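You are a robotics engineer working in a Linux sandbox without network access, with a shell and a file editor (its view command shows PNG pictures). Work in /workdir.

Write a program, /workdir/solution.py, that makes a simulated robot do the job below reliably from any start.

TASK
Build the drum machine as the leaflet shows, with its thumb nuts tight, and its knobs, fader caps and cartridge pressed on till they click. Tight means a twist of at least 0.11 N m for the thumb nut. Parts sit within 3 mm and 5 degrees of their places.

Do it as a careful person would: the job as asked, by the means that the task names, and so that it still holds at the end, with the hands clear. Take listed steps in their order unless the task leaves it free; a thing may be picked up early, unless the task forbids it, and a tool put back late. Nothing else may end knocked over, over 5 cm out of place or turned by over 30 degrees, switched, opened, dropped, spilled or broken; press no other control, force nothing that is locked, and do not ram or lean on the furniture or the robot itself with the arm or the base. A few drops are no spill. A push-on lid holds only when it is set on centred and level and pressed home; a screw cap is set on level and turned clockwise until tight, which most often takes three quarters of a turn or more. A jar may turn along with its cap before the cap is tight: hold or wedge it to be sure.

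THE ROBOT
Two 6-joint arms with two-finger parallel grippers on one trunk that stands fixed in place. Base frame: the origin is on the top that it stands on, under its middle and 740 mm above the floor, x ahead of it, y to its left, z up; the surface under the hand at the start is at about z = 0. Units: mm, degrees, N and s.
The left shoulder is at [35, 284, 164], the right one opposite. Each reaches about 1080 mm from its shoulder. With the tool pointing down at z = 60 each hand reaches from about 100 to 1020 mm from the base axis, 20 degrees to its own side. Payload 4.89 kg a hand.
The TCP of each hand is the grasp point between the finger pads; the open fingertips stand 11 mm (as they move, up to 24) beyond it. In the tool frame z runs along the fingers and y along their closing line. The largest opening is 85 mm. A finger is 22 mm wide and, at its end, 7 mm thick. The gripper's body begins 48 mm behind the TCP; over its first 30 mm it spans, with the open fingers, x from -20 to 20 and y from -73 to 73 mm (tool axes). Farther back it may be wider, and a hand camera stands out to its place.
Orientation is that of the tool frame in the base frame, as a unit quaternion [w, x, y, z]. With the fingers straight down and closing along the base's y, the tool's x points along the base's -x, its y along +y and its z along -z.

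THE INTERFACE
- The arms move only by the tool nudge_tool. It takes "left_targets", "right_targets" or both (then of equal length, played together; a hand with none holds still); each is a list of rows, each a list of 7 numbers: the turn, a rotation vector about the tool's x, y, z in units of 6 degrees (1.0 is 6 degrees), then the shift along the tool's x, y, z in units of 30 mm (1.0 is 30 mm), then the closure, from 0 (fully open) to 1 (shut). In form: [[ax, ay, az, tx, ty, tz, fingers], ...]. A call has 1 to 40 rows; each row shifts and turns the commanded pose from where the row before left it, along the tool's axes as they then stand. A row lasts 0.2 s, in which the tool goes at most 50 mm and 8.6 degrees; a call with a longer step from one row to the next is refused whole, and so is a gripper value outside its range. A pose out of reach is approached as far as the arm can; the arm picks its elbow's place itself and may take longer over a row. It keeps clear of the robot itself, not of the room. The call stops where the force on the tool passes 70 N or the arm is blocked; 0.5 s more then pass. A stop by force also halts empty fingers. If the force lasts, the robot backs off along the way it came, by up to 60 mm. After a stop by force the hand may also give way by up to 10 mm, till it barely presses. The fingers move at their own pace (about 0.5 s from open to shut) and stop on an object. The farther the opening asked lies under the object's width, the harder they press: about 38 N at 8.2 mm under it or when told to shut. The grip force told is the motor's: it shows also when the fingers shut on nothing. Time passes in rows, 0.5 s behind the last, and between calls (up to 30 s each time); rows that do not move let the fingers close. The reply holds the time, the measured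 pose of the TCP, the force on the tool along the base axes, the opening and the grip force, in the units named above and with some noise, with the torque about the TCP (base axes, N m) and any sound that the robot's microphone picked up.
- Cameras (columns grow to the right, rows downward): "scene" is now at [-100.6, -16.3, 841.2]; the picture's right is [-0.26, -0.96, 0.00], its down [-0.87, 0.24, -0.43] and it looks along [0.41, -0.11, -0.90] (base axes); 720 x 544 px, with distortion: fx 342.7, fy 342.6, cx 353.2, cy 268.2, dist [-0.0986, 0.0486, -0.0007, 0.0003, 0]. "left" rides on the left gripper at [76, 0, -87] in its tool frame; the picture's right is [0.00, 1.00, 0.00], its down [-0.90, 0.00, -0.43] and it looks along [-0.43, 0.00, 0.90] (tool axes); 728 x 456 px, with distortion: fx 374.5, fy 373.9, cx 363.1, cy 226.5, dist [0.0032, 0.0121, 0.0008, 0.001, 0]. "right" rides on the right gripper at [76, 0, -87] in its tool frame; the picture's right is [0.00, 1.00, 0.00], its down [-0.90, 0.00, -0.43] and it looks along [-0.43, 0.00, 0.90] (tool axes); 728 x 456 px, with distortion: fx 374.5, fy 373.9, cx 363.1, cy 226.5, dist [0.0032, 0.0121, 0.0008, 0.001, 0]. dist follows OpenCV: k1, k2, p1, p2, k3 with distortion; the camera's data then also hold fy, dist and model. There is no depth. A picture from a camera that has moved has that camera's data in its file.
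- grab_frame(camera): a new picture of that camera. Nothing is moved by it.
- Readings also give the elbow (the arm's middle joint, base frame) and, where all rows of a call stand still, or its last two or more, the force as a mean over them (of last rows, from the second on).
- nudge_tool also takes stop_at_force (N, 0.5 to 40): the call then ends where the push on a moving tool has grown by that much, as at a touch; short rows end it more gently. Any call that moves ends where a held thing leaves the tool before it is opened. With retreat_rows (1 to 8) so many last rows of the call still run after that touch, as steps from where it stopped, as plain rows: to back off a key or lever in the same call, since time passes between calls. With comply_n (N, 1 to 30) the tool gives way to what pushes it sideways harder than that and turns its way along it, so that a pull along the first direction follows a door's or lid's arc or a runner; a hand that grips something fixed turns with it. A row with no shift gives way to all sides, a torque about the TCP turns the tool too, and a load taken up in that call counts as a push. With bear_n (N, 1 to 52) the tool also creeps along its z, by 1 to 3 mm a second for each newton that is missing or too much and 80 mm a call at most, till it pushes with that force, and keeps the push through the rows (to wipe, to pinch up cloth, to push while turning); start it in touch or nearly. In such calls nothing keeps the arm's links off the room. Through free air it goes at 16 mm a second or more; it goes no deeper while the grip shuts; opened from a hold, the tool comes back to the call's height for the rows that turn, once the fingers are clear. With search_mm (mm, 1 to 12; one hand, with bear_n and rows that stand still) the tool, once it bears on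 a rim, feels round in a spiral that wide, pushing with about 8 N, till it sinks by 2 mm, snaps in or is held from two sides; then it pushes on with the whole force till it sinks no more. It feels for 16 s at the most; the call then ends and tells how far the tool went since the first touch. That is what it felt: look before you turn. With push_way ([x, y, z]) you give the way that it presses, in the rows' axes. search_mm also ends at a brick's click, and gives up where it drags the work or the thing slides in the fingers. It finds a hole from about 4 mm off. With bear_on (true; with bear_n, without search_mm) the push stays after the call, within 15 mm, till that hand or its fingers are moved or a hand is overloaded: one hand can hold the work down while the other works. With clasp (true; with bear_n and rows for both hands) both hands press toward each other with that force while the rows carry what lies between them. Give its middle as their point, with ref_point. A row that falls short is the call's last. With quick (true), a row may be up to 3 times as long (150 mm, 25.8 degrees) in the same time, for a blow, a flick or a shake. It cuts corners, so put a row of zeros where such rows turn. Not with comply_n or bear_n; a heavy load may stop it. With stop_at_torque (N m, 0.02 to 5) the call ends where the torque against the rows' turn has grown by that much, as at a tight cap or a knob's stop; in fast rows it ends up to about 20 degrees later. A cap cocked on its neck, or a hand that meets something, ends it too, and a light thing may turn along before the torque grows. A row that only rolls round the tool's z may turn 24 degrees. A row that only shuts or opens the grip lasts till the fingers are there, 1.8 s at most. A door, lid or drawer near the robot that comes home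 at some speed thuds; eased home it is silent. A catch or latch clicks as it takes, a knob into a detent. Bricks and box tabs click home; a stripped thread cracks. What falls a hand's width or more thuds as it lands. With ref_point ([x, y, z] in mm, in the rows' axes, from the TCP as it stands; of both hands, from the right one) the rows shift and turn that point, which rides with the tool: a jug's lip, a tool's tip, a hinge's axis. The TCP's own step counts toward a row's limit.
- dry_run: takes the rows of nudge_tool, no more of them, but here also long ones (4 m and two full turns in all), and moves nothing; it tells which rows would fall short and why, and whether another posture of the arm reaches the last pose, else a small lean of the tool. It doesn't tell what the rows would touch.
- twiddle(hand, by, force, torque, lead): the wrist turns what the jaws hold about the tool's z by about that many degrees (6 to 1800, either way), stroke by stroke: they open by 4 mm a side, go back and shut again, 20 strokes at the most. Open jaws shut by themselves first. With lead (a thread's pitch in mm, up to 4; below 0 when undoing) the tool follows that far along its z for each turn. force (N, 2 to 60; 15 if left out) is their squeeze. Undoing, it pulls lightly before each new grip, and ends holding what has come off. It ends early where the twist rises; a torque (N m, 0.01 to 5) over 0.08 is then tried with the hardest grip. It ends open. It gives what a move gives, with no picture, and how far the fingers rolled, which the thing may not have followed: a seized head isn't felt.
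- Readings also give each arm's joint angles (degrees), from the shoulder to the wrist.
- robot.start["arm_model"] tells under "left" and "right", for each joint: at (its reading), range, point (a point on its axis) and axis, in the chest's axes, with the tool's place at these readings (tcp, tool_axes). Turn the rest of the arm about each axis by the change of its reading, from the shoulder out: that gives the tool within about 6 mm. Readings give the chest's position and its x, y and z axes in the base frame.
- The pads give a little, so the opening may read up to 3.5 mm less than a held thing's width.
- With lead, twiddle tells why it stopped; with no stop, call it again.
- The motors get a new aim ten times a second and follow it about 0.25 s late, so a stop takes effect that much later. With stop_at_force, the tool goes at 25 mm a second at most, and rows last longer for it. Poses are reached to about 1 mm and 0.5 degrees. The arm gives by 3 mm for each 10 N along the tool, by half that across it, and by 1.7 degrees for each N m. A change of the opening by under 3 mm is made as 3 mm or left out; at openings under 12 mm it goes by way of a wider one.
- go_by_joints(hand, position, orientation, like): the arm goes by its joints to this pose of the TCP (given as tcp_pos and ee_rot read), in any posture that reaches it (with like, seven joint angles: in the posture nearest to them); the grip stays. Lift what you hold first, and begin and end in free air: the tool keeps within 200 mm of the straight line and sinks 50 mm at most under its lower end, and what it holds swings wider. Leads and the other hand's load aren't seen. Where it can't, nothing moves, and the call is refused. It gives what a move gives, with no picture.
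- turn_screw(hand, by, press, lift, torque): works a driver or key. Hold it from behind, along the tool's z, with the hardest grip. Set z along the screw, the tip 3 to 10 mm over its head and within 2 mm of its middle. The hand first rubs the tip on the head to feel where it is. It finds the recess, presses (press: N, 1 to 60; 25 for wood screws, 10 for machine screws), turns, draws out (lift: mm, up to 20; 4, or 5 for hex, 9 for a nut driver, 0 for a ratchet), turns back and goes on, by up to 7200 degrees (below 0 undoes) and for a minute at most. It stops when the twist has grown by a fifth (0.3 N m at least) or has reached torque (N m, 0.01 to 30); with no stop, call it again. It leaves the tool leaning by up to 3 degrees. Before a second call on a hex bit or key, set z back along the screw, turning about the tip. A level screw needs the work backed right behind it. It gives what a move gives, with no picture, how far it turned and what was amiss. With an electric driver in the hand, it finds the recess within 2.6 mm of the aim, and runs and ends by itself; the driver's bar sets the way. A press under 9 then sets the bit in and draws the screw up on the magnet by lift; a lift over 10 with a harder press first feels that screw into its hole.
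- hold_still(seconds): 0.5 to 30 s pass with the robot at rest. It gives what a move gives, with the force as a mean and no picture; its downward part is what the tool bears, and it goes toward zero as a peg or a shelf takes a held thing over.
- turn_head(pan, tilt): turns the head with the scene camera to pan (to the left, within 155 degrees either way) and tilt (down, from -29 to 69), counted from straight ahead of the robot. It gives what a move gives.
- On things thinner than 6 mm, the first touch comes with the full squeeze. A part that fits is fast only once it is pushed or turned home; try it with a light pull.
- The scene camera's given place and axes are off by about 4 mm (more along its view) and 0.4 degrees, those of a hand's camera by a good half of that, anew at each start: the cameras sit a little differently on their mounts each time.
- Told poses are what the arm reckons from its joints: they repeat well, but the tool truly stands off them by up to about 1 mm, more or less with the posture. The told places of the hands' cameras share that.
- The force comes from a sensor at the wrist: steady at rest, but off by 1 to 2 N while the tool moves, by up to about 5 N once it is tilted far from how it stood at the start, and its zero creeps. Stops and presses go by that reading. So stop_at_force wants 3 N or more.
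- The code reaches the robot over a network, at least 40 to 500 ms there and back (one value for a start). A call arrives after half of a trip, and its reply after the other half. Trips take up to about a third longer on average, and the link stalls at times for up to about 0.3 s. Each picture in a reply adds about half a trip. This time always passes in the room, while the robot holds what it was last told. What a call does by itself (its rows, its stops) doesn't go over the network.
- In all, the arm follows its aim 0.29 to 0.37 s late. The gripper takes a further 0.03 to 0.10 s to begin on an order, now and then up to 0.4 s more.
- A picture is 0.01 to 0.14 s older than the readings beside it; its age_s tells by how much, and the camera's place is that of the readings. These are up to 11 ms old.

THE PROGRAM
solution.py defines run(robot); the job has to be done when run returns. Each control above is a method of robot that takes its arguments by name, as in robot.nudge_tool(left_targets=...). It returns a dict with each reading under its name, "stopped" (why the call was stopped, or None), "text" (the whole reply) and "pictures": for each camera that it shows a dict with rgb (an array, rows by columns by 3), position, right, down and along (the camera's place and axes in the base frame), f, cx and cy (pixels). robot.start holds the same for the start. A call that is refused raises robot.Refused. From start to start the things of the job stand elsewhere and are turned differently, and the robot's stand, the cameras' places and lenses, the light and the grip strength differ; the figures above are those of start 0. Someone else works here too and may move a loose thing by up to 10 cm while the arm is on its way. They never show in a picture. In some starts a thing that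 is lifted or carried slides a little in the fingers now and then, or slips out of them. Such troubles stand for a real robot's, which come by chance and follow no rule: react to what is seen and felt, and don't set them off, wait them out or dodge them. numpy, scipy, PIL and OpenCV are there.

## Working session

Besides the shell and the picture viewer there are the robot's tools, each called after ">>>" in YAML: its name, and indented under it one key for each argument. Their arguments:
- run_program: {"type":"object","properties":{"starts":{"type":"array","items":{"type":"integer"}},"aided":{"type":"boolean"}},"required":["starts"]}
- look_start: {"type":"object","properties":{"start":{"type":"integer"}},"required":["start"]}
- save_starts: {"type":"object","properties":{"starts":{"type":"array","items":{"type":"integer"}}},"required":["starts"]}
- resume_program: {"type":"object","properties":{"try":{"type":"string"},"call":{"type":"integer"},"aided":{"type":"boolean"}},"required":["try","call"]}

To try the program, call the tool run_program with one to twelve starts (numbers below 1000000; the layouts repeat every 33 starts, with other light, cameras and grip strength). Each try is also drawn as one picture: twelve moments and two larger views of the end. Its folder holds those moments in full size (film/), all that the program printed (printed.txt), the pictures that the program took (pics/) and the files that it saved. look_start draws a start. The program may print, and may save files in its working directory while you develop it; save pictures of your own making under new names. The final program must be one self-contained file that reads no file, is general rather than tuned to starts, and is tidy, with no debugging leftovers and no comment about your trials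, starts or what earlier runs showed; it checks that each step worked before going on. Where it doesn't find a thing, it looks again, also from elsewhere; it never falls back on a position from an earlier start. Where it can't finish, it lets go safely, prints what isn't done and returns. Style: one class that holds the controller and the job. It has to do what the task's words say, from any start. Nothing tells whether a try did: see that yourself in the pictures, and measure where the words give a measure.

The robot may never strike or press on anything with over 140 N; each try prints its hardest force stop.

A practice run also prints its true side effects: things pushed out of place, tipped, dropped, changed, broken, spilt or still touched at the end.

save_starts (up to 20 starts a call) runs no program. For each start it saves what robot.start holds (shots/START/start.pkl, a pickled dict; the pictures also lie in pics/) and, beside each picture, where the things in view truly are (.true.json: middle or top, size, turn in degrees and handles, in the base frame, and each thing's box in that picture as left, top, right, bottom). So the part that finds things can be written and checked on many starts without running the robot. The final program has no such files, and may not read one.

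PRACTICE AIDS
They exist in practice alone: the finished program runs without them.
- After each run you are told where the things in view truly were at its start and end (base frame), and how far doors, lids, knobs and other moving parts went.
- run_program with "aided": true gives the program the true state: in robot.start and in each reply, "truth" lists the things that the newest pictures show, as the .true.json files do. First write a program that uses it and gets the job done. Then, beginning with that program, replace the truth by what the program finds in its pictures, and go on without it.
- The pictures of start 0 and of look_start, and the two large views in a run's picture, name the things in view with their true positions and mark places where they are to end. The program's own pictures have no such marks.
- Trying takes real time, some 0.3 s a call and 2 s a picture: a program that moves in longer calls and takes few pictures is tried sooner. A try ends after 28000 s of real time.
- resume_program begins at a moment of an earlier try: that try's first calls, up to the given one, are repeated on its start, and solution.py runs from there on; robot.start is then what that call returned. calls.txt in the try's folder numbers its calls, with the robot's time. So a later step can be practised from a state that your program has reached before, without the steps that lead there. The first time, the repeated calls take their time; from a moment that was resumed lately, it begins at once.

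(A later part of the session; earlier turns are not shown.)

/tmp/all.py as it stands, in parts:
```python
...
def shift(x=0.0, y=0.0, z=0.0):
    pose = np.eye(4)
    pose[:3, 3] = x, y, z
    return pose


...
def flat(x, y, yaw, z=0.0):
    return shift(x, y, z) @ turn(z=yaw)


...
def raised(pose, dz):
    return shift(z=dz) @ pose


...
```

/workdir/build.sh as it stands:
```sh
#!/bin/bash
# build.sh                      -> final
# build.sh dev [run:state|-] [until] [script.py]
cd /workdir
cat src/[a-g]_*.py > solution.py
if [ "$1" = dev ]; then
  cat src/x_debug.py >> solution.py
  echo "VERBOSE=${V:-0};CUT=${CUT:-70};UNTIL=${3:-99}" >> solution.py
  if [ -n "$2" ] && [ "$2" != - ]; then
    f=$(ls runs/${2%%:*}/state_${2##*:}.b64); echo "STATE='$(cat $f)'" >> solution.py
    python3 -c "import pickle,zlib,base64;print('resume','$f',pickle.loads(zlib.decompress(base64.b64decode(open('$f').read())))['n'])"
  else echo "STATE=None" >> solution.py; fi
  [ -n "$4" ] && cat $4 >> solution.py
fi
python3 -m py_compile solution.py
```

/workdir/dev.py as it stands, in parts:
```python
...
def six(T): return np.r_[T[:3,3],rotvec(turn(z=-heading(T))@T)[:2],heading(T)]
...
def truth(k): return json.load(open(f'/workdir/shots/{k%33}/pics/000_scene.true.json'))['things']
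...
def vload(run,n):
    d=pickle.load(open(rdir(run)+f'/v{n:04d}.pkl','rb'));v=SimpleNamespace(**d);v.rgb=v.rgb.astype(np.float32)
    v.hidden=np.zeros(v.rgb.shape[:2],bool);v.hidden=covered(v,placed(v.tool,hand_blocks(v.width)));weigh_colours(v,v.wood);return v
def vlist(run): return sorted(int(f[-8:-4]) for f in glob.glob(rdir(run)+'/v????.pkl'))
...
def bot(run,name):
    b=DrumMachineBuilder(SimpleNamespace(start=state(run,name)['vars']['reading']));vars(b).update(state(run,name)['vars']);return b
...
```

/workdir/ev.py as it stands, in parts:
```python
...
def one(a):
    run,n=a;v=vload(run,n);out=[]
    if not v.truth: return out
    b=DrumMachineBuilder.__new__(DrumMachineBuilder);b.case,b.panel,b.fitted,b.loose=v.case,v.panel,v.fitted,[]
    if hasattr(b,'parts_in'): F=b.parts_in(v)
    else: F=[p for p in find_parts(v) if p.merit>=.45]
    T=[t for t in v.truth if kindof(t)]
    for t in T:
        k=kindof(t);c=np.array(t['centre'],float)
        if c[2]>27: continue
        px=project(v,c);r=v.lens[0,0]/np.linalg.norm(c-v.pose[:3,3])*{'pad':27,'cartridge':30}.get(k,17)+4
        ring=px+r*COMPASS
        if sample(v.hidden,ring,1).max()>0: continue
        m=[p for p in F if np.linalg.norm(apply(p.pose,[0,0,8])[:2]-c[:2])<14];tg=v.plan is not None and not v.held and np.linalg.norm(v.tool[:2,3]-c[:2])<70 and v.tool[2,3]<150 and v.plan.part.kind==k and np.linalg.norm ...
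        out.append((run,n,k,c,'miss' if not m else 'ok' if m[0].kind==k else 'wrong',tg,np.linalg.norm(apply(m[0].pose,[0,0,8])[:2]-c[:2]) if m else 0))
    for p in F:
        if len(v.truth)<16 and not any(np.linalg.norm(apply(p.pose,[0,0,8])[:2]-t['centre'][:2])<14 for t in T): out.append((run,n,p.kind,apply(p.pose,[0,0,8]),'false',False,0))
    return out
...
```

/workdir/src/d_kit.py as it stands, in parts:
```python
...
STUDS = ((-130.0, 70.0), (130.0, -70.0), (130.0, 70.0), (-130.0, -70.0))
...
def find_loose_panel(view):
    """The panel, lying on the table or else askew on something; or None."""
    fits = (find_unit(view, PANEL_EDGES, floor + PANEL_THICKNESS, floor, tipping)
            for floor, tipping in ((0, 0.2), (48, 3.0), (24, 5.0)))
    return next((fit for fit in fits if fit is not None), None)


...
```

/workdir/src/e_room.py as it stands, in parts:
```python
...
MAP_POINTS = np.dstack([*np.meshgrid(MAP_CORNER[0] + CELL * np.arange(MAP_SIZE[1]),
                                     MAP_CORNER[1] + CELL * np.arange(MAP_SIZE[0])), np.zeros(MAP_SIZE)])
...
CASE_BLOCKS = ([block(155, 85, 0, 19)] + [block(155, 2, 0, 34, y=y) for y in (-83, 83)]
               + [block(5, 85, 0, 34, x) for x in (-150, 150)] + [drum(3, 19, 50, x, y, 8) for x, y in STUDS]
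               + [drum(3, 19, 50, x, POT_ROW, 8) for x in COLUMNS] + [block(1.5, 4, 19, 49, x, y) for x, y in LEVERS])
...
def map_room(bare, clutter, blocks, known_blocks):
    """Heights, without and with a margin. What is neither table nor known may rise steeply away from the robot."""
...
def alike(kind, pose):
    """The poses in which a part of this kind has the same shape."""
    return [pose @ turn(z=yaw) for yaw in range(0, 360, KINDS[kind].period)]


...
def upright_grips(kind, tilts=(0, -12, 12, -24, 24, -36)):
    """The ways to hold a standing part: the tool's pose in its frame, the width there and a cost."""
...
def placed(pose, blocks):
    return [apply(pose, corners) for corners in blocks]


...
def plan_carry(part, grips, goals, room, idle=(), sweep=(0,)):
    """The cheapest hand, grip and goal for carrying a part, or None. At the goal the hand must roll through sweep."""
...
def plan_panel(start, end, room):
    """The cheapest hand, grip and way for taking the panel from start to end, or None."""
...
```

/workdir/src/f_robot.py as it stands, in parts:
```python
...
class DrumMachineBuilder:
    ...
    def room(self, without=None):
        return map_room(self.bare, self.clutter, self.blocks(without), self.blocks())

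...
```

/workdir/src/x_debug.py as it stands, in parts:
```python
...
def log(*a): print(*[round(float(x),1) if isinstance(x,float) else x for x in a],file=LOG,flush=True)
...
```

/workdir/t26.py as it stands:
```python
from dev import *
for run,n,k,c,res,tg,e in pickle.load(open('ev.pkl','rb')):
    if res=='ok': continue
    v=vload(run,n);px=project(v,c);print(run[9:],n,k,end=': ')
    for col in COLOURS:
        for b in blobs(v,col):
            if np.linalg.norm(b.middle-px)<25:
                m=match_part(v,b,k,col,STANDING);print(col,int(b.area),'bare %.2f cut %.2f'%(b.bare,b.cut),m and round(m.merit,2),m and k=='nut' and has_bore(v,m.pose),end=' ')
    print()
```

```bash
cd /workdir && sed -i 's/b.case,b.panel,b.fitted,b.loose=v.case,v.panel,v.fitted,\[\]/b.case,b.panel,b.fitted,b.loose,b.clutter=v.case,v.panel,v.fitted,[],np.zeros(MAP_SIZE,bool)/' ev.py && python3 ev.py miss,wrong,false 024; python3 t26.py; cat > t27.py <<'E'
from dev import *
b=bot('024_start0','09');t=time.time();p=plan_panel(b.panel,raised(b.case,34),b.room(b.panel));print(p.hand,p.cost,six(p.way[7]),time.time()-t)
for n in [n for n in vlist('024_start0') if n>221]:
    v=vload('024_start0',n);t=time.time();f=find_loose_panel(v)
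    if f: print(n,six(f.pose),round(f.share,2),f.count,'%.1f'%(time.time()-t),[(t['centre'],t['tilt']) for t in v.truth if 'panel' in t['name']])
E
python3 t27.py; grep -E 'insert|fast' runs/024_start2/log.txt | cut -c1-75 | tail -32; sed -n '/== 20/,$p' runs/024_start2/log.txt | grep -v '^   \.' | cut -c1-150 | head -30
```

```text
pad {'miss': 5, 'ok': 162} target {'ok': 36, 'miss': 1} [0.91 2.78 3.56]
nut {'ok': 177, 'miss': 3} target {'ok': 10} [0.54 1.76 2.11]
knob {'ok': 97} target {'ok': 3} [0.44 1.07 1.23]
cap {} target {} [0. 0. 0.]
cartridge {} target {} [0. 0. 0.]
0 5 pad: yellow 432 bare 0.62 cut 0.00 None None 
1 126 nut: yellow 714 bare 0.87 cut 0.12 0.73 True 
12 29 pad: green 1331 bare 0.49 cut 0.00 None None 
12 82 pad: yellow 3183 bare 0.44 cut 0.14 0.65 False 
2 25 nut: yellow 687 bare 0.66 cut 0.19 0.8 True 
2 50 pad: red 1996 bare 0.71 cut 0.00 None None 
2 86 pad: yellow 2978 bare 0.78 cut 0.22 0.8 False 
2 202 nut: yellow 1713 bare 0.63 cut 0.14 0.64 True 
left 3.0764870226015626 [ 372.68 -344.34   70.      0.      0.     50.47] 1.7040364742279053
238 [ 252.59 -239.89   47.49    0.03   -2.16   17.07] 0.96 177 0.3 [([252.0, -241.0, 66.0], 2)]
247 [ 252.94 -240.8    47.17    0.08   -2.04   17.56] 0.99 296 0.4 [([252.0, -241.0, 66.0], 2)]
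250 [ 252.01 -240.69   48.74   -0.04   -2.06   17.14] 0.99 354 0.4 [([252.0, -241.0, 66.0], 2)]
259 [ 252.64 -240.15   48.     -0.01   -2.19   17.11] 0.98 340 0.5 [([252.0, -241.0, 66.0], 2)]
  insert #133 pad True [-0.2 -0.3 -0.3]  case [ 324.2 -156.9    0.1  -88.2]
  fast #138 pad True -0.1 
  insert #156 pad True [0.9 0.8 0.1]  case [ 324.  -156.8    0.1  -88.2]
  fast #161 pad True -0.4 
  insert #193 pad True [-0.1  0.6  0.2]  case [ 323.2 -157.5    0.   -88.6]
  fast #198 pad True -0.8 
  insert #216 pad True [-0.2  2.  -0.1]  case [ 322.6 -157.6    0.2  -88.6]
  fast #221 pad True -1.0 
  insert #236 pad True [ 0.2 -0.   0.6]  case [ 322.9 -157.2   -0.1  -88.5]
  fast #241 pad True -0.4 
  insert #279 nut True [-0.3  1.   4.6]  case [ 324.5 -158.    -0.1  -88.6]
  fast #291 nut True 0.3 
  insert #310 nut True [0.3 0.5 4.8]  case [ 322.6 -157.9    0.   -88.7]
  fast #321 nut True -0.8 
  insert #340 nut True [0.4 0.5 5.3]  case [ 322.2 -157.9    0.2  -89.1]
  fast #351 nut True -0.9 
  insert #369 nut True [-0.6  0.1  4.7]  case [ 322.3 -157.8    0.2  -89.1]
  fast #379 nut True -0.6 
  insert #404 knob True [-0.8  0.7 -1.5] snap case [ 323.7 -157.3    0.4  -
  fast #409 knob True 0.1 snap
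  insert #423 knob True [-0.8  1.   0. ] snap case [ 323.7 -157.5    0.2  -
  fast #428 knob True -0.1 snap
  insert #450 knob True [ 0.   1.2 -0.5] snap case [ 323.3 -157.5   -0.   -
  fast #455 knob True 0.3 snap
  insert #475 knob True [ 0.7  1.5 -2.4] snap case [ 323.  -157.8    0.   -
  fast #480 knob True 0.1 snap
  insert #513 cap True [ 0.1  0.4 -0.8] snap case [ 322.6 -157.3    0.   -8
  fast #518 cap True 0.6 snap
  insert #565 cap True [ 0.6  0.5 -0.9] snap case [ 322.2 -157.6    0.   -8
  fast #570 cap True 0.5 snap
  insert #640 cartridge True [1.2 2.2 0.3] snap case [ 323.  -157.9    0.2 
  fast #645 cartridge True 0.4 snap
== 20 cartridge #571 t=1617 cpu=24
 take #571 orange cartridge right [ 473.6 -194.2    4.3    0.     0.   -69.6] cost 0  tool [ -0.   -0.  110.4]
  held #582 cartridge [-1.5 -0.   0.3] [-0. -1. -0.] 0.52 25 []
  !case #582 False [ 322.2 -157.6    0.    -0.    -0.   -88.9] [ 322.2 -157.6    0.    -0.    -0.   -88.9]
  held #584 cartridge [ 0.6 -0.3 -3. ] [ 0.1  0.9 -0. ] 0.60 32 []
  held #586 cartridge [-1.1 -0.2 -0.1] [ 0.1 -1.  -0. ] 0.53 26 []
  !case #586 False [ 322.6 -158.4    0.6    0.    -0.   -88.9] [ 322.6 -158.4    0.6    0.    -0.   -88.9]
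  held #588 cartridge [ 0.5 -0.3 -2.9] [ 0.1  0.8 -0. ] 0.62 33 []
  held #590 cartridge [-0.5 -0.2 -1. ] [ 0.1 -0.3 -0. ] 0.50 25 []
  !case #590 False [ 322.6 -158.3    0.6    0.    -0.   -88.9] [ 322.6 -158.3    0.6    0.    -0.   -88.9]
  held #592 cartridge [ 0.5 -0.3 -2.9] [ 0.1  0.9 -0. ] 0.60 32 []
 take #597 orange cartridge right [326.  66.   0.   0.   0.   0.] cost 1  tool [  0.  -0. 180.]
  held #605 cartridge [-1.4  0.6 -0.4] [-0.2 -0.7  0.1] 0.52 26 []
  !case #605 False [ 322.5 -158.3    0.4    0.    -0.   -88.9] [ 322.5 -158.3    0.4    0.    -0.   -88.9]
  held #607 cartridge [-1.5 -0.4 -0.1] [ 0.1 -1.2 -0.1] 0.62 31 []
  held #609 cartridge [-0.9 -0.3 -1. ] [ 0.1 -0.5 -0.1] 0.54 27 []
  !case #609 False [ 322.7 -158.2    0.5    0.    -0.   -88.9] [ 322.7 -158.2    0.5    0.    -0.   -88.9]
  held #611 cartridge [-1.4 -0.3 -0.2] [ 0.1 -1.2 -0. ] 0.62 31 []
  held #613 cartridge [-0.9 -0.4 -0.9] [ 0.1 -0.6 -0.1] 0.58 29 []
  !case #613 False [ 322.6 -158.2    0.6    0.    -0.   -88.9] [ 322.6 -158.2    0.6    0.    -0.   -88.9]
  held #615 cartridge [-1.4 -0.3 -0.2] [ 0.1 -1.2 -0. ] 0.62 31 []
 take #621 orange cartridge right [322.  66.   0.   0.   0.   0.] cost 1  tool [ 0. -0.  0.]
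  held #632 cartridge [-0.2 -0.1 -0. ] [ 0.  -0.1 -0. ] 0.31 16 []
  insert #640 cartridge True [1.2 2.2 0.3] snap case [ 323.  -157.9    0.2  -88.9]
  fast #645 cartridge True 0.4 snap
END #647 t=1742
```

```bash
cd /workdir && cat > t12.py <<'E'
from dev import *
from multiprocessing import Pool
def one(k):
    T={t['name']:t for t in truth(k)}
    c,p=T.get('drum machine case'),T.get('top panel')
    if not p: return k,'nopanel'
    case=flat(*c['centre'][:2],c['yaw']);pan=flat(*p['centre'][:2],p['yaw'])
    x,y=MAP_POINTS[...,0],MAP_POINTS[...,1];bare=~((x>530)&(abs(y-c['centre'][1]-30)<230))
    B=placed(case,CASE_BLOCKS);r=map_room(bare,bare&False,B,B)
    t=time.time();pl=plan_panel(pan,raised(case,34),r)
    nuts=[]
    for sx,sy in STUDS:
        part=SimpleNamespace(pose=shift(330,60),blind=[]);goals=[(g,0) for g in alike('nut',case@shift(sx,sy,37))]
        a=plan_carry(part,upright_grips('nut',[0]),goals,r,(),(0,40,80,120,160));b=a or plan_carry(part,upright_grips('nut',[0]),goals,r,(),(0,40))
        nuts.append(b and b.hand[0]+('' if a else '*')+str(round(b.cost)))
    return k,pl and (pl.hand[0],round(pl.cost)),round(time.time()-t),*nuts
print('; '.join(str(r).replace("'",'').replace(',','') for r in Pool(2).map(one,range(33))))
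E
python3 t12.py
```

```text
(0 (r 3) 2 l0 l0 r0 l0); (1 (r 3) 2 l0 l14 l0 r0); (2 (r 2) 2 r0 l0 r0 l0); (3 (l 0) 1 None None None None); (4 (r 2) 1 l0 l3 r0 r0); (5 (r 2) 2 l0 l3 r0 l0); (6 (r 0) 1 r0 l0 r0 l0); (7 (r 0) 1 l0 l0 l0 r0); (8 (r 2) 1 l0 l0 r0 r0); (9 (r 1) 1 l0 l0 r0 r0); (10 (l 3) 4 l0 l0 r0 r0); (11 nopanel); (12 (r 1) 1 r0 r17 r0 l0); (13 (r 2) 2 l0 l16 r0 r0); (14 (r 1) 1 r0 l*0 r0 l0); (15 (r 1) 1 l0 l3 r0 r0); (16 (r 0) 1 l0 l0 l0 r0); (17 (r 1) 1 None None None None); (18 (r 1) 1 r0 l0 r0 l0); (19 (r 14) 3 r0 r0 r0 l*3); (20 (l 20) 4 l0 l0 r0 r0); (21 (l 3) 3 r0 l0 r0 l0); (22 (r 1) 1 l0 l0 r0 r0); (23 (r 1) 1 l0 l11 r0 r0); (24 (r 0) 1 r0 l0 r0 l0); (25 (r 2) 2 l0 l0 l0 r0); (26 (r 3) 2 l0 l0 r0 r0); (27 (r 23) 2 None None None None); (28 (r 1) 1 r0 l0 r0 l0); (29 (r 1) 1 r0 l0 r0 l0); (30 (r 1) 1 r0 l8 r0 l0); (31 (r 2) 1 r0 l0 r0 l0); (32 (r 0) 1 l0 l3 r0 r0)
```

```bash
cd /workdir && grep '^==' runs/024_start2/log.txt | awk '{print $(NF-1)}' | tr '\n' ' '; echo; python3 - <<'E'
import re
T={int(l.split()[0]):float(l.split()[1]) for l in open('runs/024_start2/calls.txt') if l.split()[0].isdigit()}
on=False
for l in open('runs/024_start2/log.txt'):
    if l.startswith('== 16'): on=True
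    if l.startswith('== 17'): break
    m=re.match(r'\s+[.!]#?(\d+) (.*)',l)
    if on and m: print('%.1f'%(T[int(m[1])]-T[int(m[1])-1]),m[2][:75])
E
```

```text
t=0 t=38 t=97 t=195 t=230 t=267 t=303 t=363 t=411 t=444 t=485 t=667 t=866 t=1066 t=1265 t=1319 t=1354 t=1402 t=1446 t=1522 t=1617 
7.1 nudge r  [194.8, 86.1, 139.2] F [0.5, -0.1, 0.6] w 32.0  
0.0 look r
1.2 nudge r  [196.0, 86.5, 114.8] F [0.2, 0.6, 0.5] w 32.0  
4.3 nudge r {'stop_at_force': 6.0} [196.2, 86.4, 29.6] F [0.3, -0.1, 0.3] w 32.
1.1 nudge r  [196.2, 86.4, 29.7] F [0.2, -0.1, 0.5] w 32.0  
1.1 nudge r  [196.2, 86.4, 29.7] F [0.0, -0.1, 0.3] w 32.0  
1.1 nudge r  [196.2, 86.4, 29.7] F [0.1, 0.0, 0.3] w 32.0  
1.3 nudge r  [196.2, 86.4, 29.6] F [0.4, -0.2, 0.2] w 19.3  
2.1 nudge r  [195.4, 86.4, 139.1] F [0.6, 0.0, 0.2] w 19.3  
2.5 nudge r  [373.4, -153.5, 139.1] F [0.2, 0.1, -0.3] w 19.3  
0.0 look r
1.2 nudge r  [373.4, -153.3, 119.6] F [0.1, 0.1, 0.2] w 19.3  
2.1 nudge r {'stop_at_force': 6.01} [373.8, -152.9, 91.6] F [0.0, 0.0, -0.1] w 
1.1 nudge r  [373.7, -153.0, 91.5] F [0.0, 0.0, -0.1] w 19.3  
1.1 nudge r  [373.0, -152.5, 91.4] F [0.1, 0.1, -0.2] w 19.3  
1.0 nudge r  [373.0, -152.5, 91.4] F [-0.2, 0.1, -0.1] w 19.3  
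1.6 nudge r {'stop_at_force': 5.01} [372.9, -152.0, 78.4] F [0.7, 0.9, -0.6] w 
1.2 nudge r {'stop_at_force': 5.01} [373.2, -152.4, 74.6] F [0.3, 0.4, -0.4] w 
1.2 nudge r {'stop_at_force': 5.01} [373.2, -152.4, 72.8] F [0.3, 0.5, -0.3] w 
1.2 nudge r {'stop_at_force': 5.01} [372.8, -152.2, 69.0] F [0.0, 0.1, 1.7] w 1
5.4 nudge r {'bear_n': 25, 'search_mm': 3} [373.2, -151.6, 67.2] F [0.9, 0.0, 0
1.3 nudge r  [373.2, -151.6, 67.2] F [0.3, 0.0, 0.1] w 26.5  
1.1 nudge r  [373.2, -151.6, 67.2] F [0.3, -0.3, -0.1] w 26.5  
1.7 nudge r  [373.6, -152.3, 101.0] F [-0.1, -0.2, -0.3] w 26.5  
1.3 nudge r  [373.6, -152.3, 101.0] F [0.0, -0.1, -0.2] w 0.0  
1.9 nudge r {'stop_at_force': 4.01} [373.5, -152.7, 80.7] F [-0.3, -0.3, 1.5] w
1.7 nudge r  [373.6, -153.1, 140.1] F [0.1, 0.1, -0.3] w 0.0  
```

```bash
cd /workdir && ./build.sh dev - && python3 mock.py 19 | head -3
```

```text
3.3028383255004883 [ 195.3  -162.74   -0.97   -0.04    0.06    7.79] [ 321.38 -427.53   -0.78   -0.05    0.01  -12.52] 19
red knob [ 415.97 -127.6     0.34] 0.96 ('left', 0, 0, 0, False) 0.2s
red pad [314.07  -5.78   7.04] 0.94 ('left', 1, 0, 0, False) 0.1s
```

>>> run_program:
  starts: [4,5,6,7,8,9,10,11]
  aided: true

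```text
start 4: the program ran to its end; ended at 676 s after 297 calls; force stops 0; side effects: none; picture: runs/025_start4/film.png
truly, at the start (base frame, mm): drum machine case middle [313.0, -250.0, 25.0], turned -90.0 degrees; red pad middle [76.0, -67.0, 15.0], turned 139.0 degrees; red pad middle [336.0, 154.0, 15.0], turned 153.0 degrees; yellow pad middle [355.0, 72.0, 15.0], turned -19.0 degrees; yellow pad middle [560.0, 82.0, 15.0], turned 27.0 degrees; green pad middle [135.0, 53.0, 15.0], turned 156.0 degrees; green pad middle [61.0, -178.0, 15.0], turned 78.0 degrees; blue pad middle [231.0, 27.0, 15.0], turned -128.0 degrees; blue pad middle [346.0, -30.0, 15.0], turned 75.0 degrees; top panel middle [297.0, -555.0, 18.0], turned 164.0 degrees; thumb nut middle [169.0, -237.0, 8.0], turned -98.0 degrees; thumb nut middle [105.0, 110.0, 8.0], turned -110.0 degrees; thumb nut middle [194.0, -184.0, 8.0], turned 123.0 degrees; thumb nut middle [492.0, -262.0, 8.0], turned 40.0 degrees; red knob middle [458.0, -43.0, 9.0], turned -9.0 degrees; yellow knob middle [505.0, 16.0, 9.0], turned 13.0 degrees
truly, at the end (base frame, mm): drum machine case middle [307.0, -265.0, 25.0], turned -103.0 degrees; red pad middle [274.0, -163.0, 29.0], turned 167.0 degrees; red pad middle [317.0, -173.0, 29.0], turned 77.0 degrees; yellow pad middle [264.0, -206.0, 29.0], turned -103.0 degrees; yellow pad middle [307.0, -216.0, 29.0], turned -13.0 degrees; green pad middle [255.0, -249.0, 29.0], turned 167.0 degrees; green pad middle [297.0, -259.0, 29.0], turned 77.0 degrees; blue pad middle [245.0, -292.0, 29.0], turned 167.0 degrees; blue pad middle [288.0, -302.0, 29.0], turned 77.0 degrees; top panel middle [291.0, -600.0, 18.0], turned 175.0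 degrees; thumb nut middle [169.0, -237.0, 8.0], turned -98.0 degrees; thumb nut middle [105.0, 110.0, 8.0], turned -110.0 degrees; thumb nut middle [194.0, -184.0, 8.0], turned 123.0 degrees; thumb nut middle [492.0, -262.0, 8.0], turned 40.0 degrees; red knob middle [458.0, -43.0, 9.0], turned -9.0 degrees; yellow knob middle [505.0, 16.0, 9.0], turned 13.0 degrees
Stopped: the panel did not go on. Not done: panel, thumb nut, thumb nut, thumb nut, thumb nut, red knob, yellow knob, green knob, blue knob, fader cap, fader cap, cartridge.

start 5: the program ran to its end; ended at 1723 s after 499 calls; force stops 0; side effects: none; picture: runs/025_start5/film.png
truly, at the start (base frame, mm): drum machine case middle [321.0, -299.0, 25.0], turned -91.0 degrees; red pad middle [187.0, -257.0, 15.0], turned -41.0 degrees; red pad middle [389.0, -101.0, 15.0], turned 175.0 degrees; yellow pad middle [496.0, 69.0, 15.0], turned 101.0 degrees; yellow pad middle [502.0, 141.0, 15.0], turned -69.0 degrees; green pad middle [99.0, 27.0, 15.0], turned 0.0 degrees; green pad middle [359.0, 26.0, 15.0], turned -109.0 degrees; blue pad middle [151.0, -197.0, 15.0], turned 80.0 degrees; blue pad middle [227.0, -81.0, 15.0], turned 134.0 degrees; top panel middle [318.0, -654.0, 18.0], turned -7.0 degrees; thumb nut middle [108.0, -108.0, 8.0], turned 38.0 degrees; thumb nut middle [575.0, -65.0, 8.0], turned 175.0 degrees; thumb nut middle [513.0, -2.0, 8.0], turned 70.0 degrees; thumb nut middle [278.0, 118.0, 8.0], turned -30.0 degrees; red knob middle [305.0, -54.0, 9.0], turned 172.0 degrees; yellow knob middle [462.0, -152.0, 9.0], turned -38.0 degrees
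truly, at the end (base frame, mm): drum machine case middle [316.0, -299.0, 25.0], turned -90.0 degrees; red pad middle [261.0, -208.0, 29.0], turned 0.0 degrees; red pad middle [305.0, -208.0, 29.0], turned -180.0 degrees; yellow pad middle [261.0, -251.0, 29.0], turned 90.0 degrees; yellow pad middle [306.0, -252.0, 29.0], turned -90.0 degrees; green pad middle [262.0, -296.0, 29.0], turned 1.0 degrees; green pad middle [305.0, -296.0, 29.0], turned -90.0 degrees; blue pad middle [306.0, -339.0, 29.0], turned 91.0 degrees; blue pad middle [262.0, -340.0, 29.0], turned 90.0 degrees; top panel middle [317.0, -299.0, 52.0], turned -89.0 degrees; thumb nut middle [387.0, -429.0, 44.0], turned -76.0 degrees; thumb nut middle [247.0, -430.0, 44.0], turned 117.0 degrees; thumb nut middle [386.0, -169.0, 44.0], turned 33.0 degrees; thumb nut middle [246.0, -170.0, 44.0], turned -87.0 degrees; red knob middle [366.0, -207.0, 47.0], turned 145.0 degrees; yellow knob middle [366.0, -251.0, 47.0], turned -48.0 degrees
The drum machine is built.

start 6: the program ran to its end; ended at 1047 s after 360 calls; force stops 0; side effects: none; picture: runs/025_start6/film.png
truly, at the start (base frame, mm): drum machine case middle [315.0, -116.0, 25.0], turned -88.0 degrees; red pad middle [215.0, 255.0, 15.0], turned -74.0 degrees; red pad middle [111.0, 108.0, 15.0], turned -71.0 degrees; yellow pad middle [424.0, 80.0, 15.0], turned -134.0 degrees; yellow pad middle [336.0, 235.0, 15.0], turned 67.0 degrees; green pad middle [171.0, -106.0, 15.0], turned 132.0 degrees; green pad middle [458.0, 153.0, 15.0], turned -40.0 degrees; blue pad middle [111.0, -9.0, 15.0], turned -96.0 degrees; blue pad middle [290.0, 316.0, 15.0], turned 17.0 degrees; top panel middle [270.0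, -494.0, 18.0], turned -117.0 degrees; thumb nut middle [49.0, 103.0, 8.0], turned -99.0 degrees; thumb nut middle [313.0, 118.0, 8.0], turned 36.0 degrees; thumb nut middle [189.0, 154.0, 8.0], turned 97.0 degrees; thumb nut middle [32.0, 306.0, 8.0], turned -143.0 degrees; red knob middle [501.0, 336.0, 9.0], turned 124.0 degrees; yellow knob middle [525.0, 143.0, 9.0], turned -177.0 degrees
truly, at the end (base frame, mm): drum machine case middle [315.0, -116.0, 25.0], turned -88.0 degrees; yellow pad middle [303.0, -68.0, 29.0], turned -178.0 degrees; green pad middle [304.0, -112.0, 29.0], turned 92.0 degrees; green pad middle [259.0, -114.0, 29.0], turned -88.0 degrees; blue pad middle [261.0, -158.0, 29.0], turned -178.0 degrees; blue pad middle [306.0, -157.0, 29.0], turned 2.0 degrees; top panel middle [315.0, -116.0, 52.0], turned -88.0 degrees; thumb nut middle [389.0, -244.0, 44.0], turned -122.0 degrees; thumb nut middle [381.0, 16.0, 44.0], turned -9.0 degrees; red knob middle [501.0, 336.0, 9.0], turned 124.0 degrees; yellow knob middle [525.0, 143.0, 9.0], turned -177.0 degrees; green knob middle [163.0, 280.0, 9.0], turned -148.0 degrees; blue knob middle [379.0, 141.0, 9.0], turned -86.0 degrees; fader cap middle [442.0, -48.0, 7.0], turned 73.0 degrees; fader cap middle [411.0, 207.0, 7.0], turned 51.0 degrees; sound cartridge middle [465.0, -150.0, 27.0], turned -111.0 degrees
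Stopped: the yellow nut did not go on. Not done: thumb nut, red knob, yellow knob, green knob, blue knob, fader cap, fader cap, cartridge.

start 7: the program ran to its end; ended at 1653 s after 522 calls; force stops 0; side effects: none; picture: runs/025_start7/film.png
truly, at the start (base frame, mm): drum machine case middle [325.0, -243.0, 25.0], turned -93.0 degrees; red pad middle [470.0, 163.0, 15.0], turned -109.0 degrees; red pad middle [51.0, 132.0, 15.0], turned -137.0 degrees; yellow pad middle [201.0, 154.0, 15.0], turned 156.0 degrees; yellow pad middle [177.0, 259.0, 15.0], turned -141.0 degrees; green pad middle [77.0, -124.0, 15.0], turned 155.0 degrees; green pad middle [142.0, -117.0, 15.0], turned 38.0 degrees; blue pad middle [265.0, 91.0, 15.0], turned 15.0 degrees; blue pad middle [474.0, -110.0, 15.0], turned -8.0 degrees; top panel middle [421.0, -595.0, 18.0], turned -68.0 degrees; thumb nut middle [136.0, -219.0, 8.0], turned -54.0 degrees; thumb nut middle [321.0, 159.0, 8.0], turned 177.0 degrees; thumb nut middle [492.0, 24.0, 8.0], turned 33.0 degrees; thumb nut middle [334.0, 47.0, 8.0], turned -51.0 degrees; red knob middle [557.0, 70.0, 9.0], turned -98.0 degrees; yellow knob middle [429.0, 76.0, 9.0], turned 113.0 degrees
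truly, at the end (base frame, mm): drum machine case middle [322.0, -241.0, 25.0], turned -92.0 degrees; red pad middle [270.0, -147.0, 29.0], turned 179.0 degrees; red pad middle [314.0, -149.0, 29.0], turned -92.0 degrees; yellow pad middle [312.0, -192.0, 29.0], turned 178.0 degrees; yellow pad middle [269.0, -191.0, 29.0], turned 179.0 degrees; green pad middle [267.0, -236.0, 29.0], turned 88.0 degrees; green pad middle [311.0, -237.0, 29.0], turned -1.0 degrees; blue pad middle [265.0, -279.0, 29.0], turned -2.0 degrees; blue pad middle [310.0, -280.0, 29.0], turned -2.0 degrees; top panel middle [322.0, -240.0, 52.0], turned -92.0 degrees; thumb nut middle [256.0, -109.0, 44.0], turned -79.0 degrees; thumb nut middle [396.0, -113.0, 44.0], turned 112.0 degrees; thumb nut middle [388.0, -373.0, 44.0], turned -31.0 degrees; thumb nut middle [248.0, -369.0, 44.0], turned -112.0 degrees; red knob middle [375.0, -150.0, 47.0], turned -134.0 degrees; yellow knob middle [373.0, -194.0, 47.0], turned 83.0 degrees
The drum machine is built.

start 8: the program ran to its end; ended at 1587 s after 483 calls; force stops 0; side effects: none; picture: runs/025_start8/film.png
truly, at the start (base frame, mm): drum machine case middle [313.0, -200.0, 25.0], turned -90.0 degrees; red pad middle [307.0, 5.0, 15.0], turned 66.0 degrees; red pad middle [133.0, 107.0, 15.0], turned 60.0 degrees; yellow pad middle [435.0, 111.0, 15.0], turned 10.0 degrees; yellow pad middle [433.0, 1.0, 15.0], turned 141.0 degrees; green pad middle [502.0, 125.0, 15.0], turned 81.0 degrees; green pad middle [174.0, -173.0, 15.0], turned -97.0 degrees; blue pad middle [257.0, 118.0, 15.0], turned 90.0 degrees; blue pad middle [261.0, 230.0, 15.0], turned -113.0 degrees; top panel middle [300.0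, -553.0, 18.0], turned 155.0 degrees; thumb nut middle [261.0, 167.0, 8.0], turned -164.0 degrees; thumb nut middle [237.0, 5.0, 8.0], turned -150.0 degrees; thumb nut middle [449.0, -86.0, 8.0], turned 107.0 degrees; thumb nut middle [534.0, 70.0, 8.0], turned 130.0 degrees; red knob middle [163.0, -9.0, 9.0], turned 40.0 degrees; yellow knob middle [429.0, -204.0, 9.0], turned 174.0 degrees
truly, at the end (base frame, mm): drum machine case middle [312.0, -199.0, 25.0], turned -90.0 degrees; red pad middle [257.0, -107.0, 29.0], turned 90.0 degrees; red pad middle [301.0, -108.0, 29.0], turned 90.0 degrees; yellow pad middle [301.0, -152.0, 29.0], turned 0.0 degrees; yellow pad middle [257.0, -151.0, 29.0], turned 90.0 degrees; green pad middle [257.0, -195.0, 29.0], turned 0.0 degrees; green pad middle [302.0, -195.0, 29.0], turned -90.0 degrees; blue pad middle [301.0, -240.0, 29.0], turned 90.0 degrees; blue pad middle [257.0, -240.0, 29.0], turned -180.0 degrees; top panel middle [313.0, -199.0, 52.0], turned -90.0 degrees; thumb nut middle [382.0, -69.0, 44.0], turned 140.0 degrees; thumb nut middle [383.0, -329.0, 44.0], turned 172.0 degrees; thumb nut middle [243.0, -329.0, 44.0], turned 47.0 degrees; thumb nut middle [242.0, -69.0, 44.0], turned 74.0 degrees; red knob middle [362.0, -107.0, 47.0], turned 52.0 degrees; yellow knob middle [362.0, -151.0, 47.0], turned 166.0 degrees
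The drum machine is built.

start 9: the program ran to its end; ended at 1663 s after 503 calls; force stops 0; side effects: none; picture: runs/025_start9/film.png
truly, at the start (base frame, mm): drum machine case middle [324.0, -215.0, 25.0], turned -91.0 degrees; red pad middle [261.0, 26.0, 15.0], turned 135.0 degrees; red pad middle [73.0, -101.0, 15.0], turned -83.0 degrees; yellow pad middle [99.0, 51.0, 15.0], turned 109.0 degrees; yellow pad middle [360.0, 193.0, 15.0], turned -153.0 degrees; green pad middle [461.0, 158.0, 15.0], turned -96.0 degrees; green pad middle [127.0, -87.0, 15.0], turned 87.0 degrees; blue pad middle [218.0, 212.0, 15.0], turned -79.0 degrees; blue pad middle [531.0, 219.0, 15.0], turned -33.0 degrees; top panel middle [302.0, -562.0, 18.0], turned -150.0 degrees; thumb nut middle [355.0, 74.0, 8.0], turned 122.0 degrees; thumb nut middle [526.0, 35.0, 8.0], turned 144.0 degrees; thumb nut middle [476.0, -6.0, 8.0], turned -159.0 degrees; thumb nut middle [427.0, 102.0, 8.0], turned 13.0 degrees; red knob middle [131.0, 131.0, 9.0], turned 39.0 degrees; yellow knob middle [568.0, 37.0, 9.0], turned 90.0 degrees
truly, at the end (base frame, mm): drum machine case middle [322.0, -213.0, 25.0], turned -90.0 degrees; red pad middle [312.0, -121.0, 29.0], turned 89.0 degrees; red pad middle [268.0, -120.0, 29.0], turned -90.0 degrees; yellow pad middle [267.0, -164.0, 29.0], turned 90.0 degrees; yellow pad middle [312.0, -165.0, 29.0], turned 180.0 degrees; green pad middle [267.0, -209.0, 29.0], turned 179.0 degrees; green pad middle [312.0, -209.0, 29.0], turned 90.0 degrees; blue pad middle [267.0, -253.0, 29.0], turned -90.0 degrees; blue pad middle [312.0, -253.0, 29.0], turned -91.0 degrees; top panel middle [323.0, -212.0,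 52.0], turned -90.0 degrees; thumb nut middle [252.0, -343.0, 44.0], turned 61.0 degrees; thumb nut middle [392.0, -343.0, 44.0], turned 81.0 degrees; thumb nut middle [253.0, -83.0, 44.0], turned 140.0 degrees; thumb nut middle [393.0, -83.0, 44.0], turned -34.0 degrees; red knob middle [373.0, -121.0, 47.0], turned 51.0 degrees; yellow knob middle [373.0, -165.0, 47.0], turned 61.0 degrees
The drum machine is built.

start 10: the program ran to its end; ended at 271 s after 143 calls; force stops 0; side effects: none; picture: runs/025_start10/film.png
truly, at the start (base frame, mm): drum machine case middle [263.0, -150.0, 25.0], turned -90.0 degrees; red pad middle [457.0, 193.0, 15.0], turned 42.0 degrees; red pad middle [101.0, 161.0, 15.0], turned -55.0 degrees; yellow pad middle [70.0, -203.0, 15.0], turned 117.0 degrees; yellow pad middle [144.0, 65.0, 15.0], turned -84.0 degrees; green pad middle [281.0, 96.0, 15.0], turned -103.0 degrees; green pad middle [136.0, 301.0, 15.0], turned 136.0 degrees; blue pad middle [537.0, 146.0, 15.0], turned 1.0 degrees; blue pad middle [441.0, -29.0, 15.0], turned 178.0 degrees; top panel middle [277.0, -515.0, 18.0], turned 77.0 degrees; thumb nut middle [216.0, 112.0, 8.0], turned -9.0 degrees; thumb nut middle [381.0, -23.0, 8.0], turned -48.0 degrees; thumb nut middle [346.0, 96.0, 8.0], turned -75.0 degrees; thumb nut middle [100.0, -24.0, 8.0], turned -43.0 degrees; red knob middle [385.0, -76.0, 9.0], turned -74.0 degrees; yellow knob middle [424.0, -115.0, 9.0], turned -15.0 degrees
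truly, at the end (base frame, mm): drum machine case middle [263.0, -150.0, 25.0], turned -90.0 degrees; red pad middle [252.0, -58.0, 29.0], turned 0.0 degrees; red pad middle [208.0, -58.0, 29.0], turned -90.0 degrees; yellow pad middle [70.0, -203.0, 15.0], turned 117.0 degrees; yellow pad middle [252.0, -102.0, 29.0], turned -90.0 degrees; green pad middle [281.0, 96.0, 15.0], turned -103.0 degrees; green pad middle [136.0, 301.0, 15.0], turned 136.0 degrees; blue pad middle [537.0, 146.0, 15.0], turned 1.0 degrees; top panel middle [277.0, -515.0, 18.0], turned 77.0 degrees; thumb nut middle [216.0, 112.0, 8.0], turned -9.0 degrees; thumb nut middle [346.0, 96.0, 8.0], turned -75.0 degrees; thumb nut middle [100.0, -24.0, 8.0], turned -43.0 degrees; green knob middle [288.0, 228.0, 9.0], turned -63.0 degrees; fader cap middle [399.0, -177.0, 7.0], turned -124.0 degrees; fader cap middle [438.0, 127.0, 7.0], turned -103.0 degrees
Stopped: the yellow pad did not go on. Not done: yellow pad, green pad, green pad, blue pad, blue pad, panel, thumb nut, thumb nut, thumb nut, thumb nut, red knob, yellow knob, green knob, blue knob, fader cap, fader cap, cartridge.

start 11: the program ran to its end; ended at 568 s after 233 calls; force stops 0; side effects: none; picture: runs/025_start11/film.png
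truly, at the start (base frame, mm): drum machine case middle [313.0, -300.0, 25.0], turned -90.0 degrees; red pad middle [475.0, -11.0, 15.0], turned -153.0 degrees; red pad middle [292.0, 18.0, 15.0], turned -97.0 degrees; yellow pad middle [411.0, -46.0, 15.0], turned -2.0 degrees; yellow pad middle [137.0, 133.0, 15.0], turned -5.0 degrees; green pad middle [82.0, -209.0, 15.0], turned 44.0 degrees; green pad middle [141.0, -255.0, 15.0], turned -22.0 degrees; blue pad middle [103.0, 35.0, 15.0], turned 51.0 degrees; blue pad middle [397.0, 119.0, 15.0], turned 156.0 degrees; thumb nut middle [447.0, -297.0, 8.0], turned 68.0 degrees; thumb nut middle [348.0, -32.0, 8.0], turned 111.0 degrees; thumb nut middle [568.0, 32.0, 8.0], turned -62.0 degrees; red knob middle [270.0, -72.0, 9.0], turned 69.0 degrees; yellow knob middle [444.0, -240.0, 9.0], turned 37.0 degrees; green knob middle [326.0, -90.0, 9.0], turned 22.0 degrees; blue knob middle [262.0, 114.0, 9.0], turned 23.0 degrees
truly, at the end (base frame, mm): drum machine case middle [313.0, -300.0, 25.0], turned -90.0 degrees; red pad middle [301.0, -208.0, 29.0], turned -180.0 degrees; red pad middle [257.0, -208.0, 29.0], turned -89.0 degrees; yellow pad middle [257.0, -252.0, 29.0], turned 0.0 degrees; yellow pad middle [302.0, -252.0, 29.0], turned 0.0 degrees; green pad middle [258.0, -296.0, 29.0], turned 91.0 degrees; green pad middle [302.0, -296.0, 29.0], turned 0.0 degrees; blue pad middle [258.0, -340.0, 29.0], turned 90.0 degrees; blue pad middle [302.0, -340.0, 29.0], turned 90.0 degrees; top panel middle [196.0, -640.0, 18.0], turned 96.0 degrees; thumb nut middle [163.0, -317.0, 8.0], turned -70.0 degrees; thumb nut middle [447.0, -297.0, 8.0], turned 68.0 degrees; thumb nut middle [348.0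, -32.0, 8.0], turned 111.0 degrees; thumb nut middle [568.0, 32.0, 8.0], turned -62.0 degrees; red knob middle [270.0, -72.0, 9.0], turned 69.0 degrees; yellow knob middle [444.0, -240.0, 9.0], turned 37.0 degrees
Stopped: the panel, where a hand can carry it, was not found. Not done: panel, thumb nut, thumb nut, thumb nut, thumb nut, red knob, yellow knob, green knob, blue knob, fader cap, fader cap, cartridge.
```

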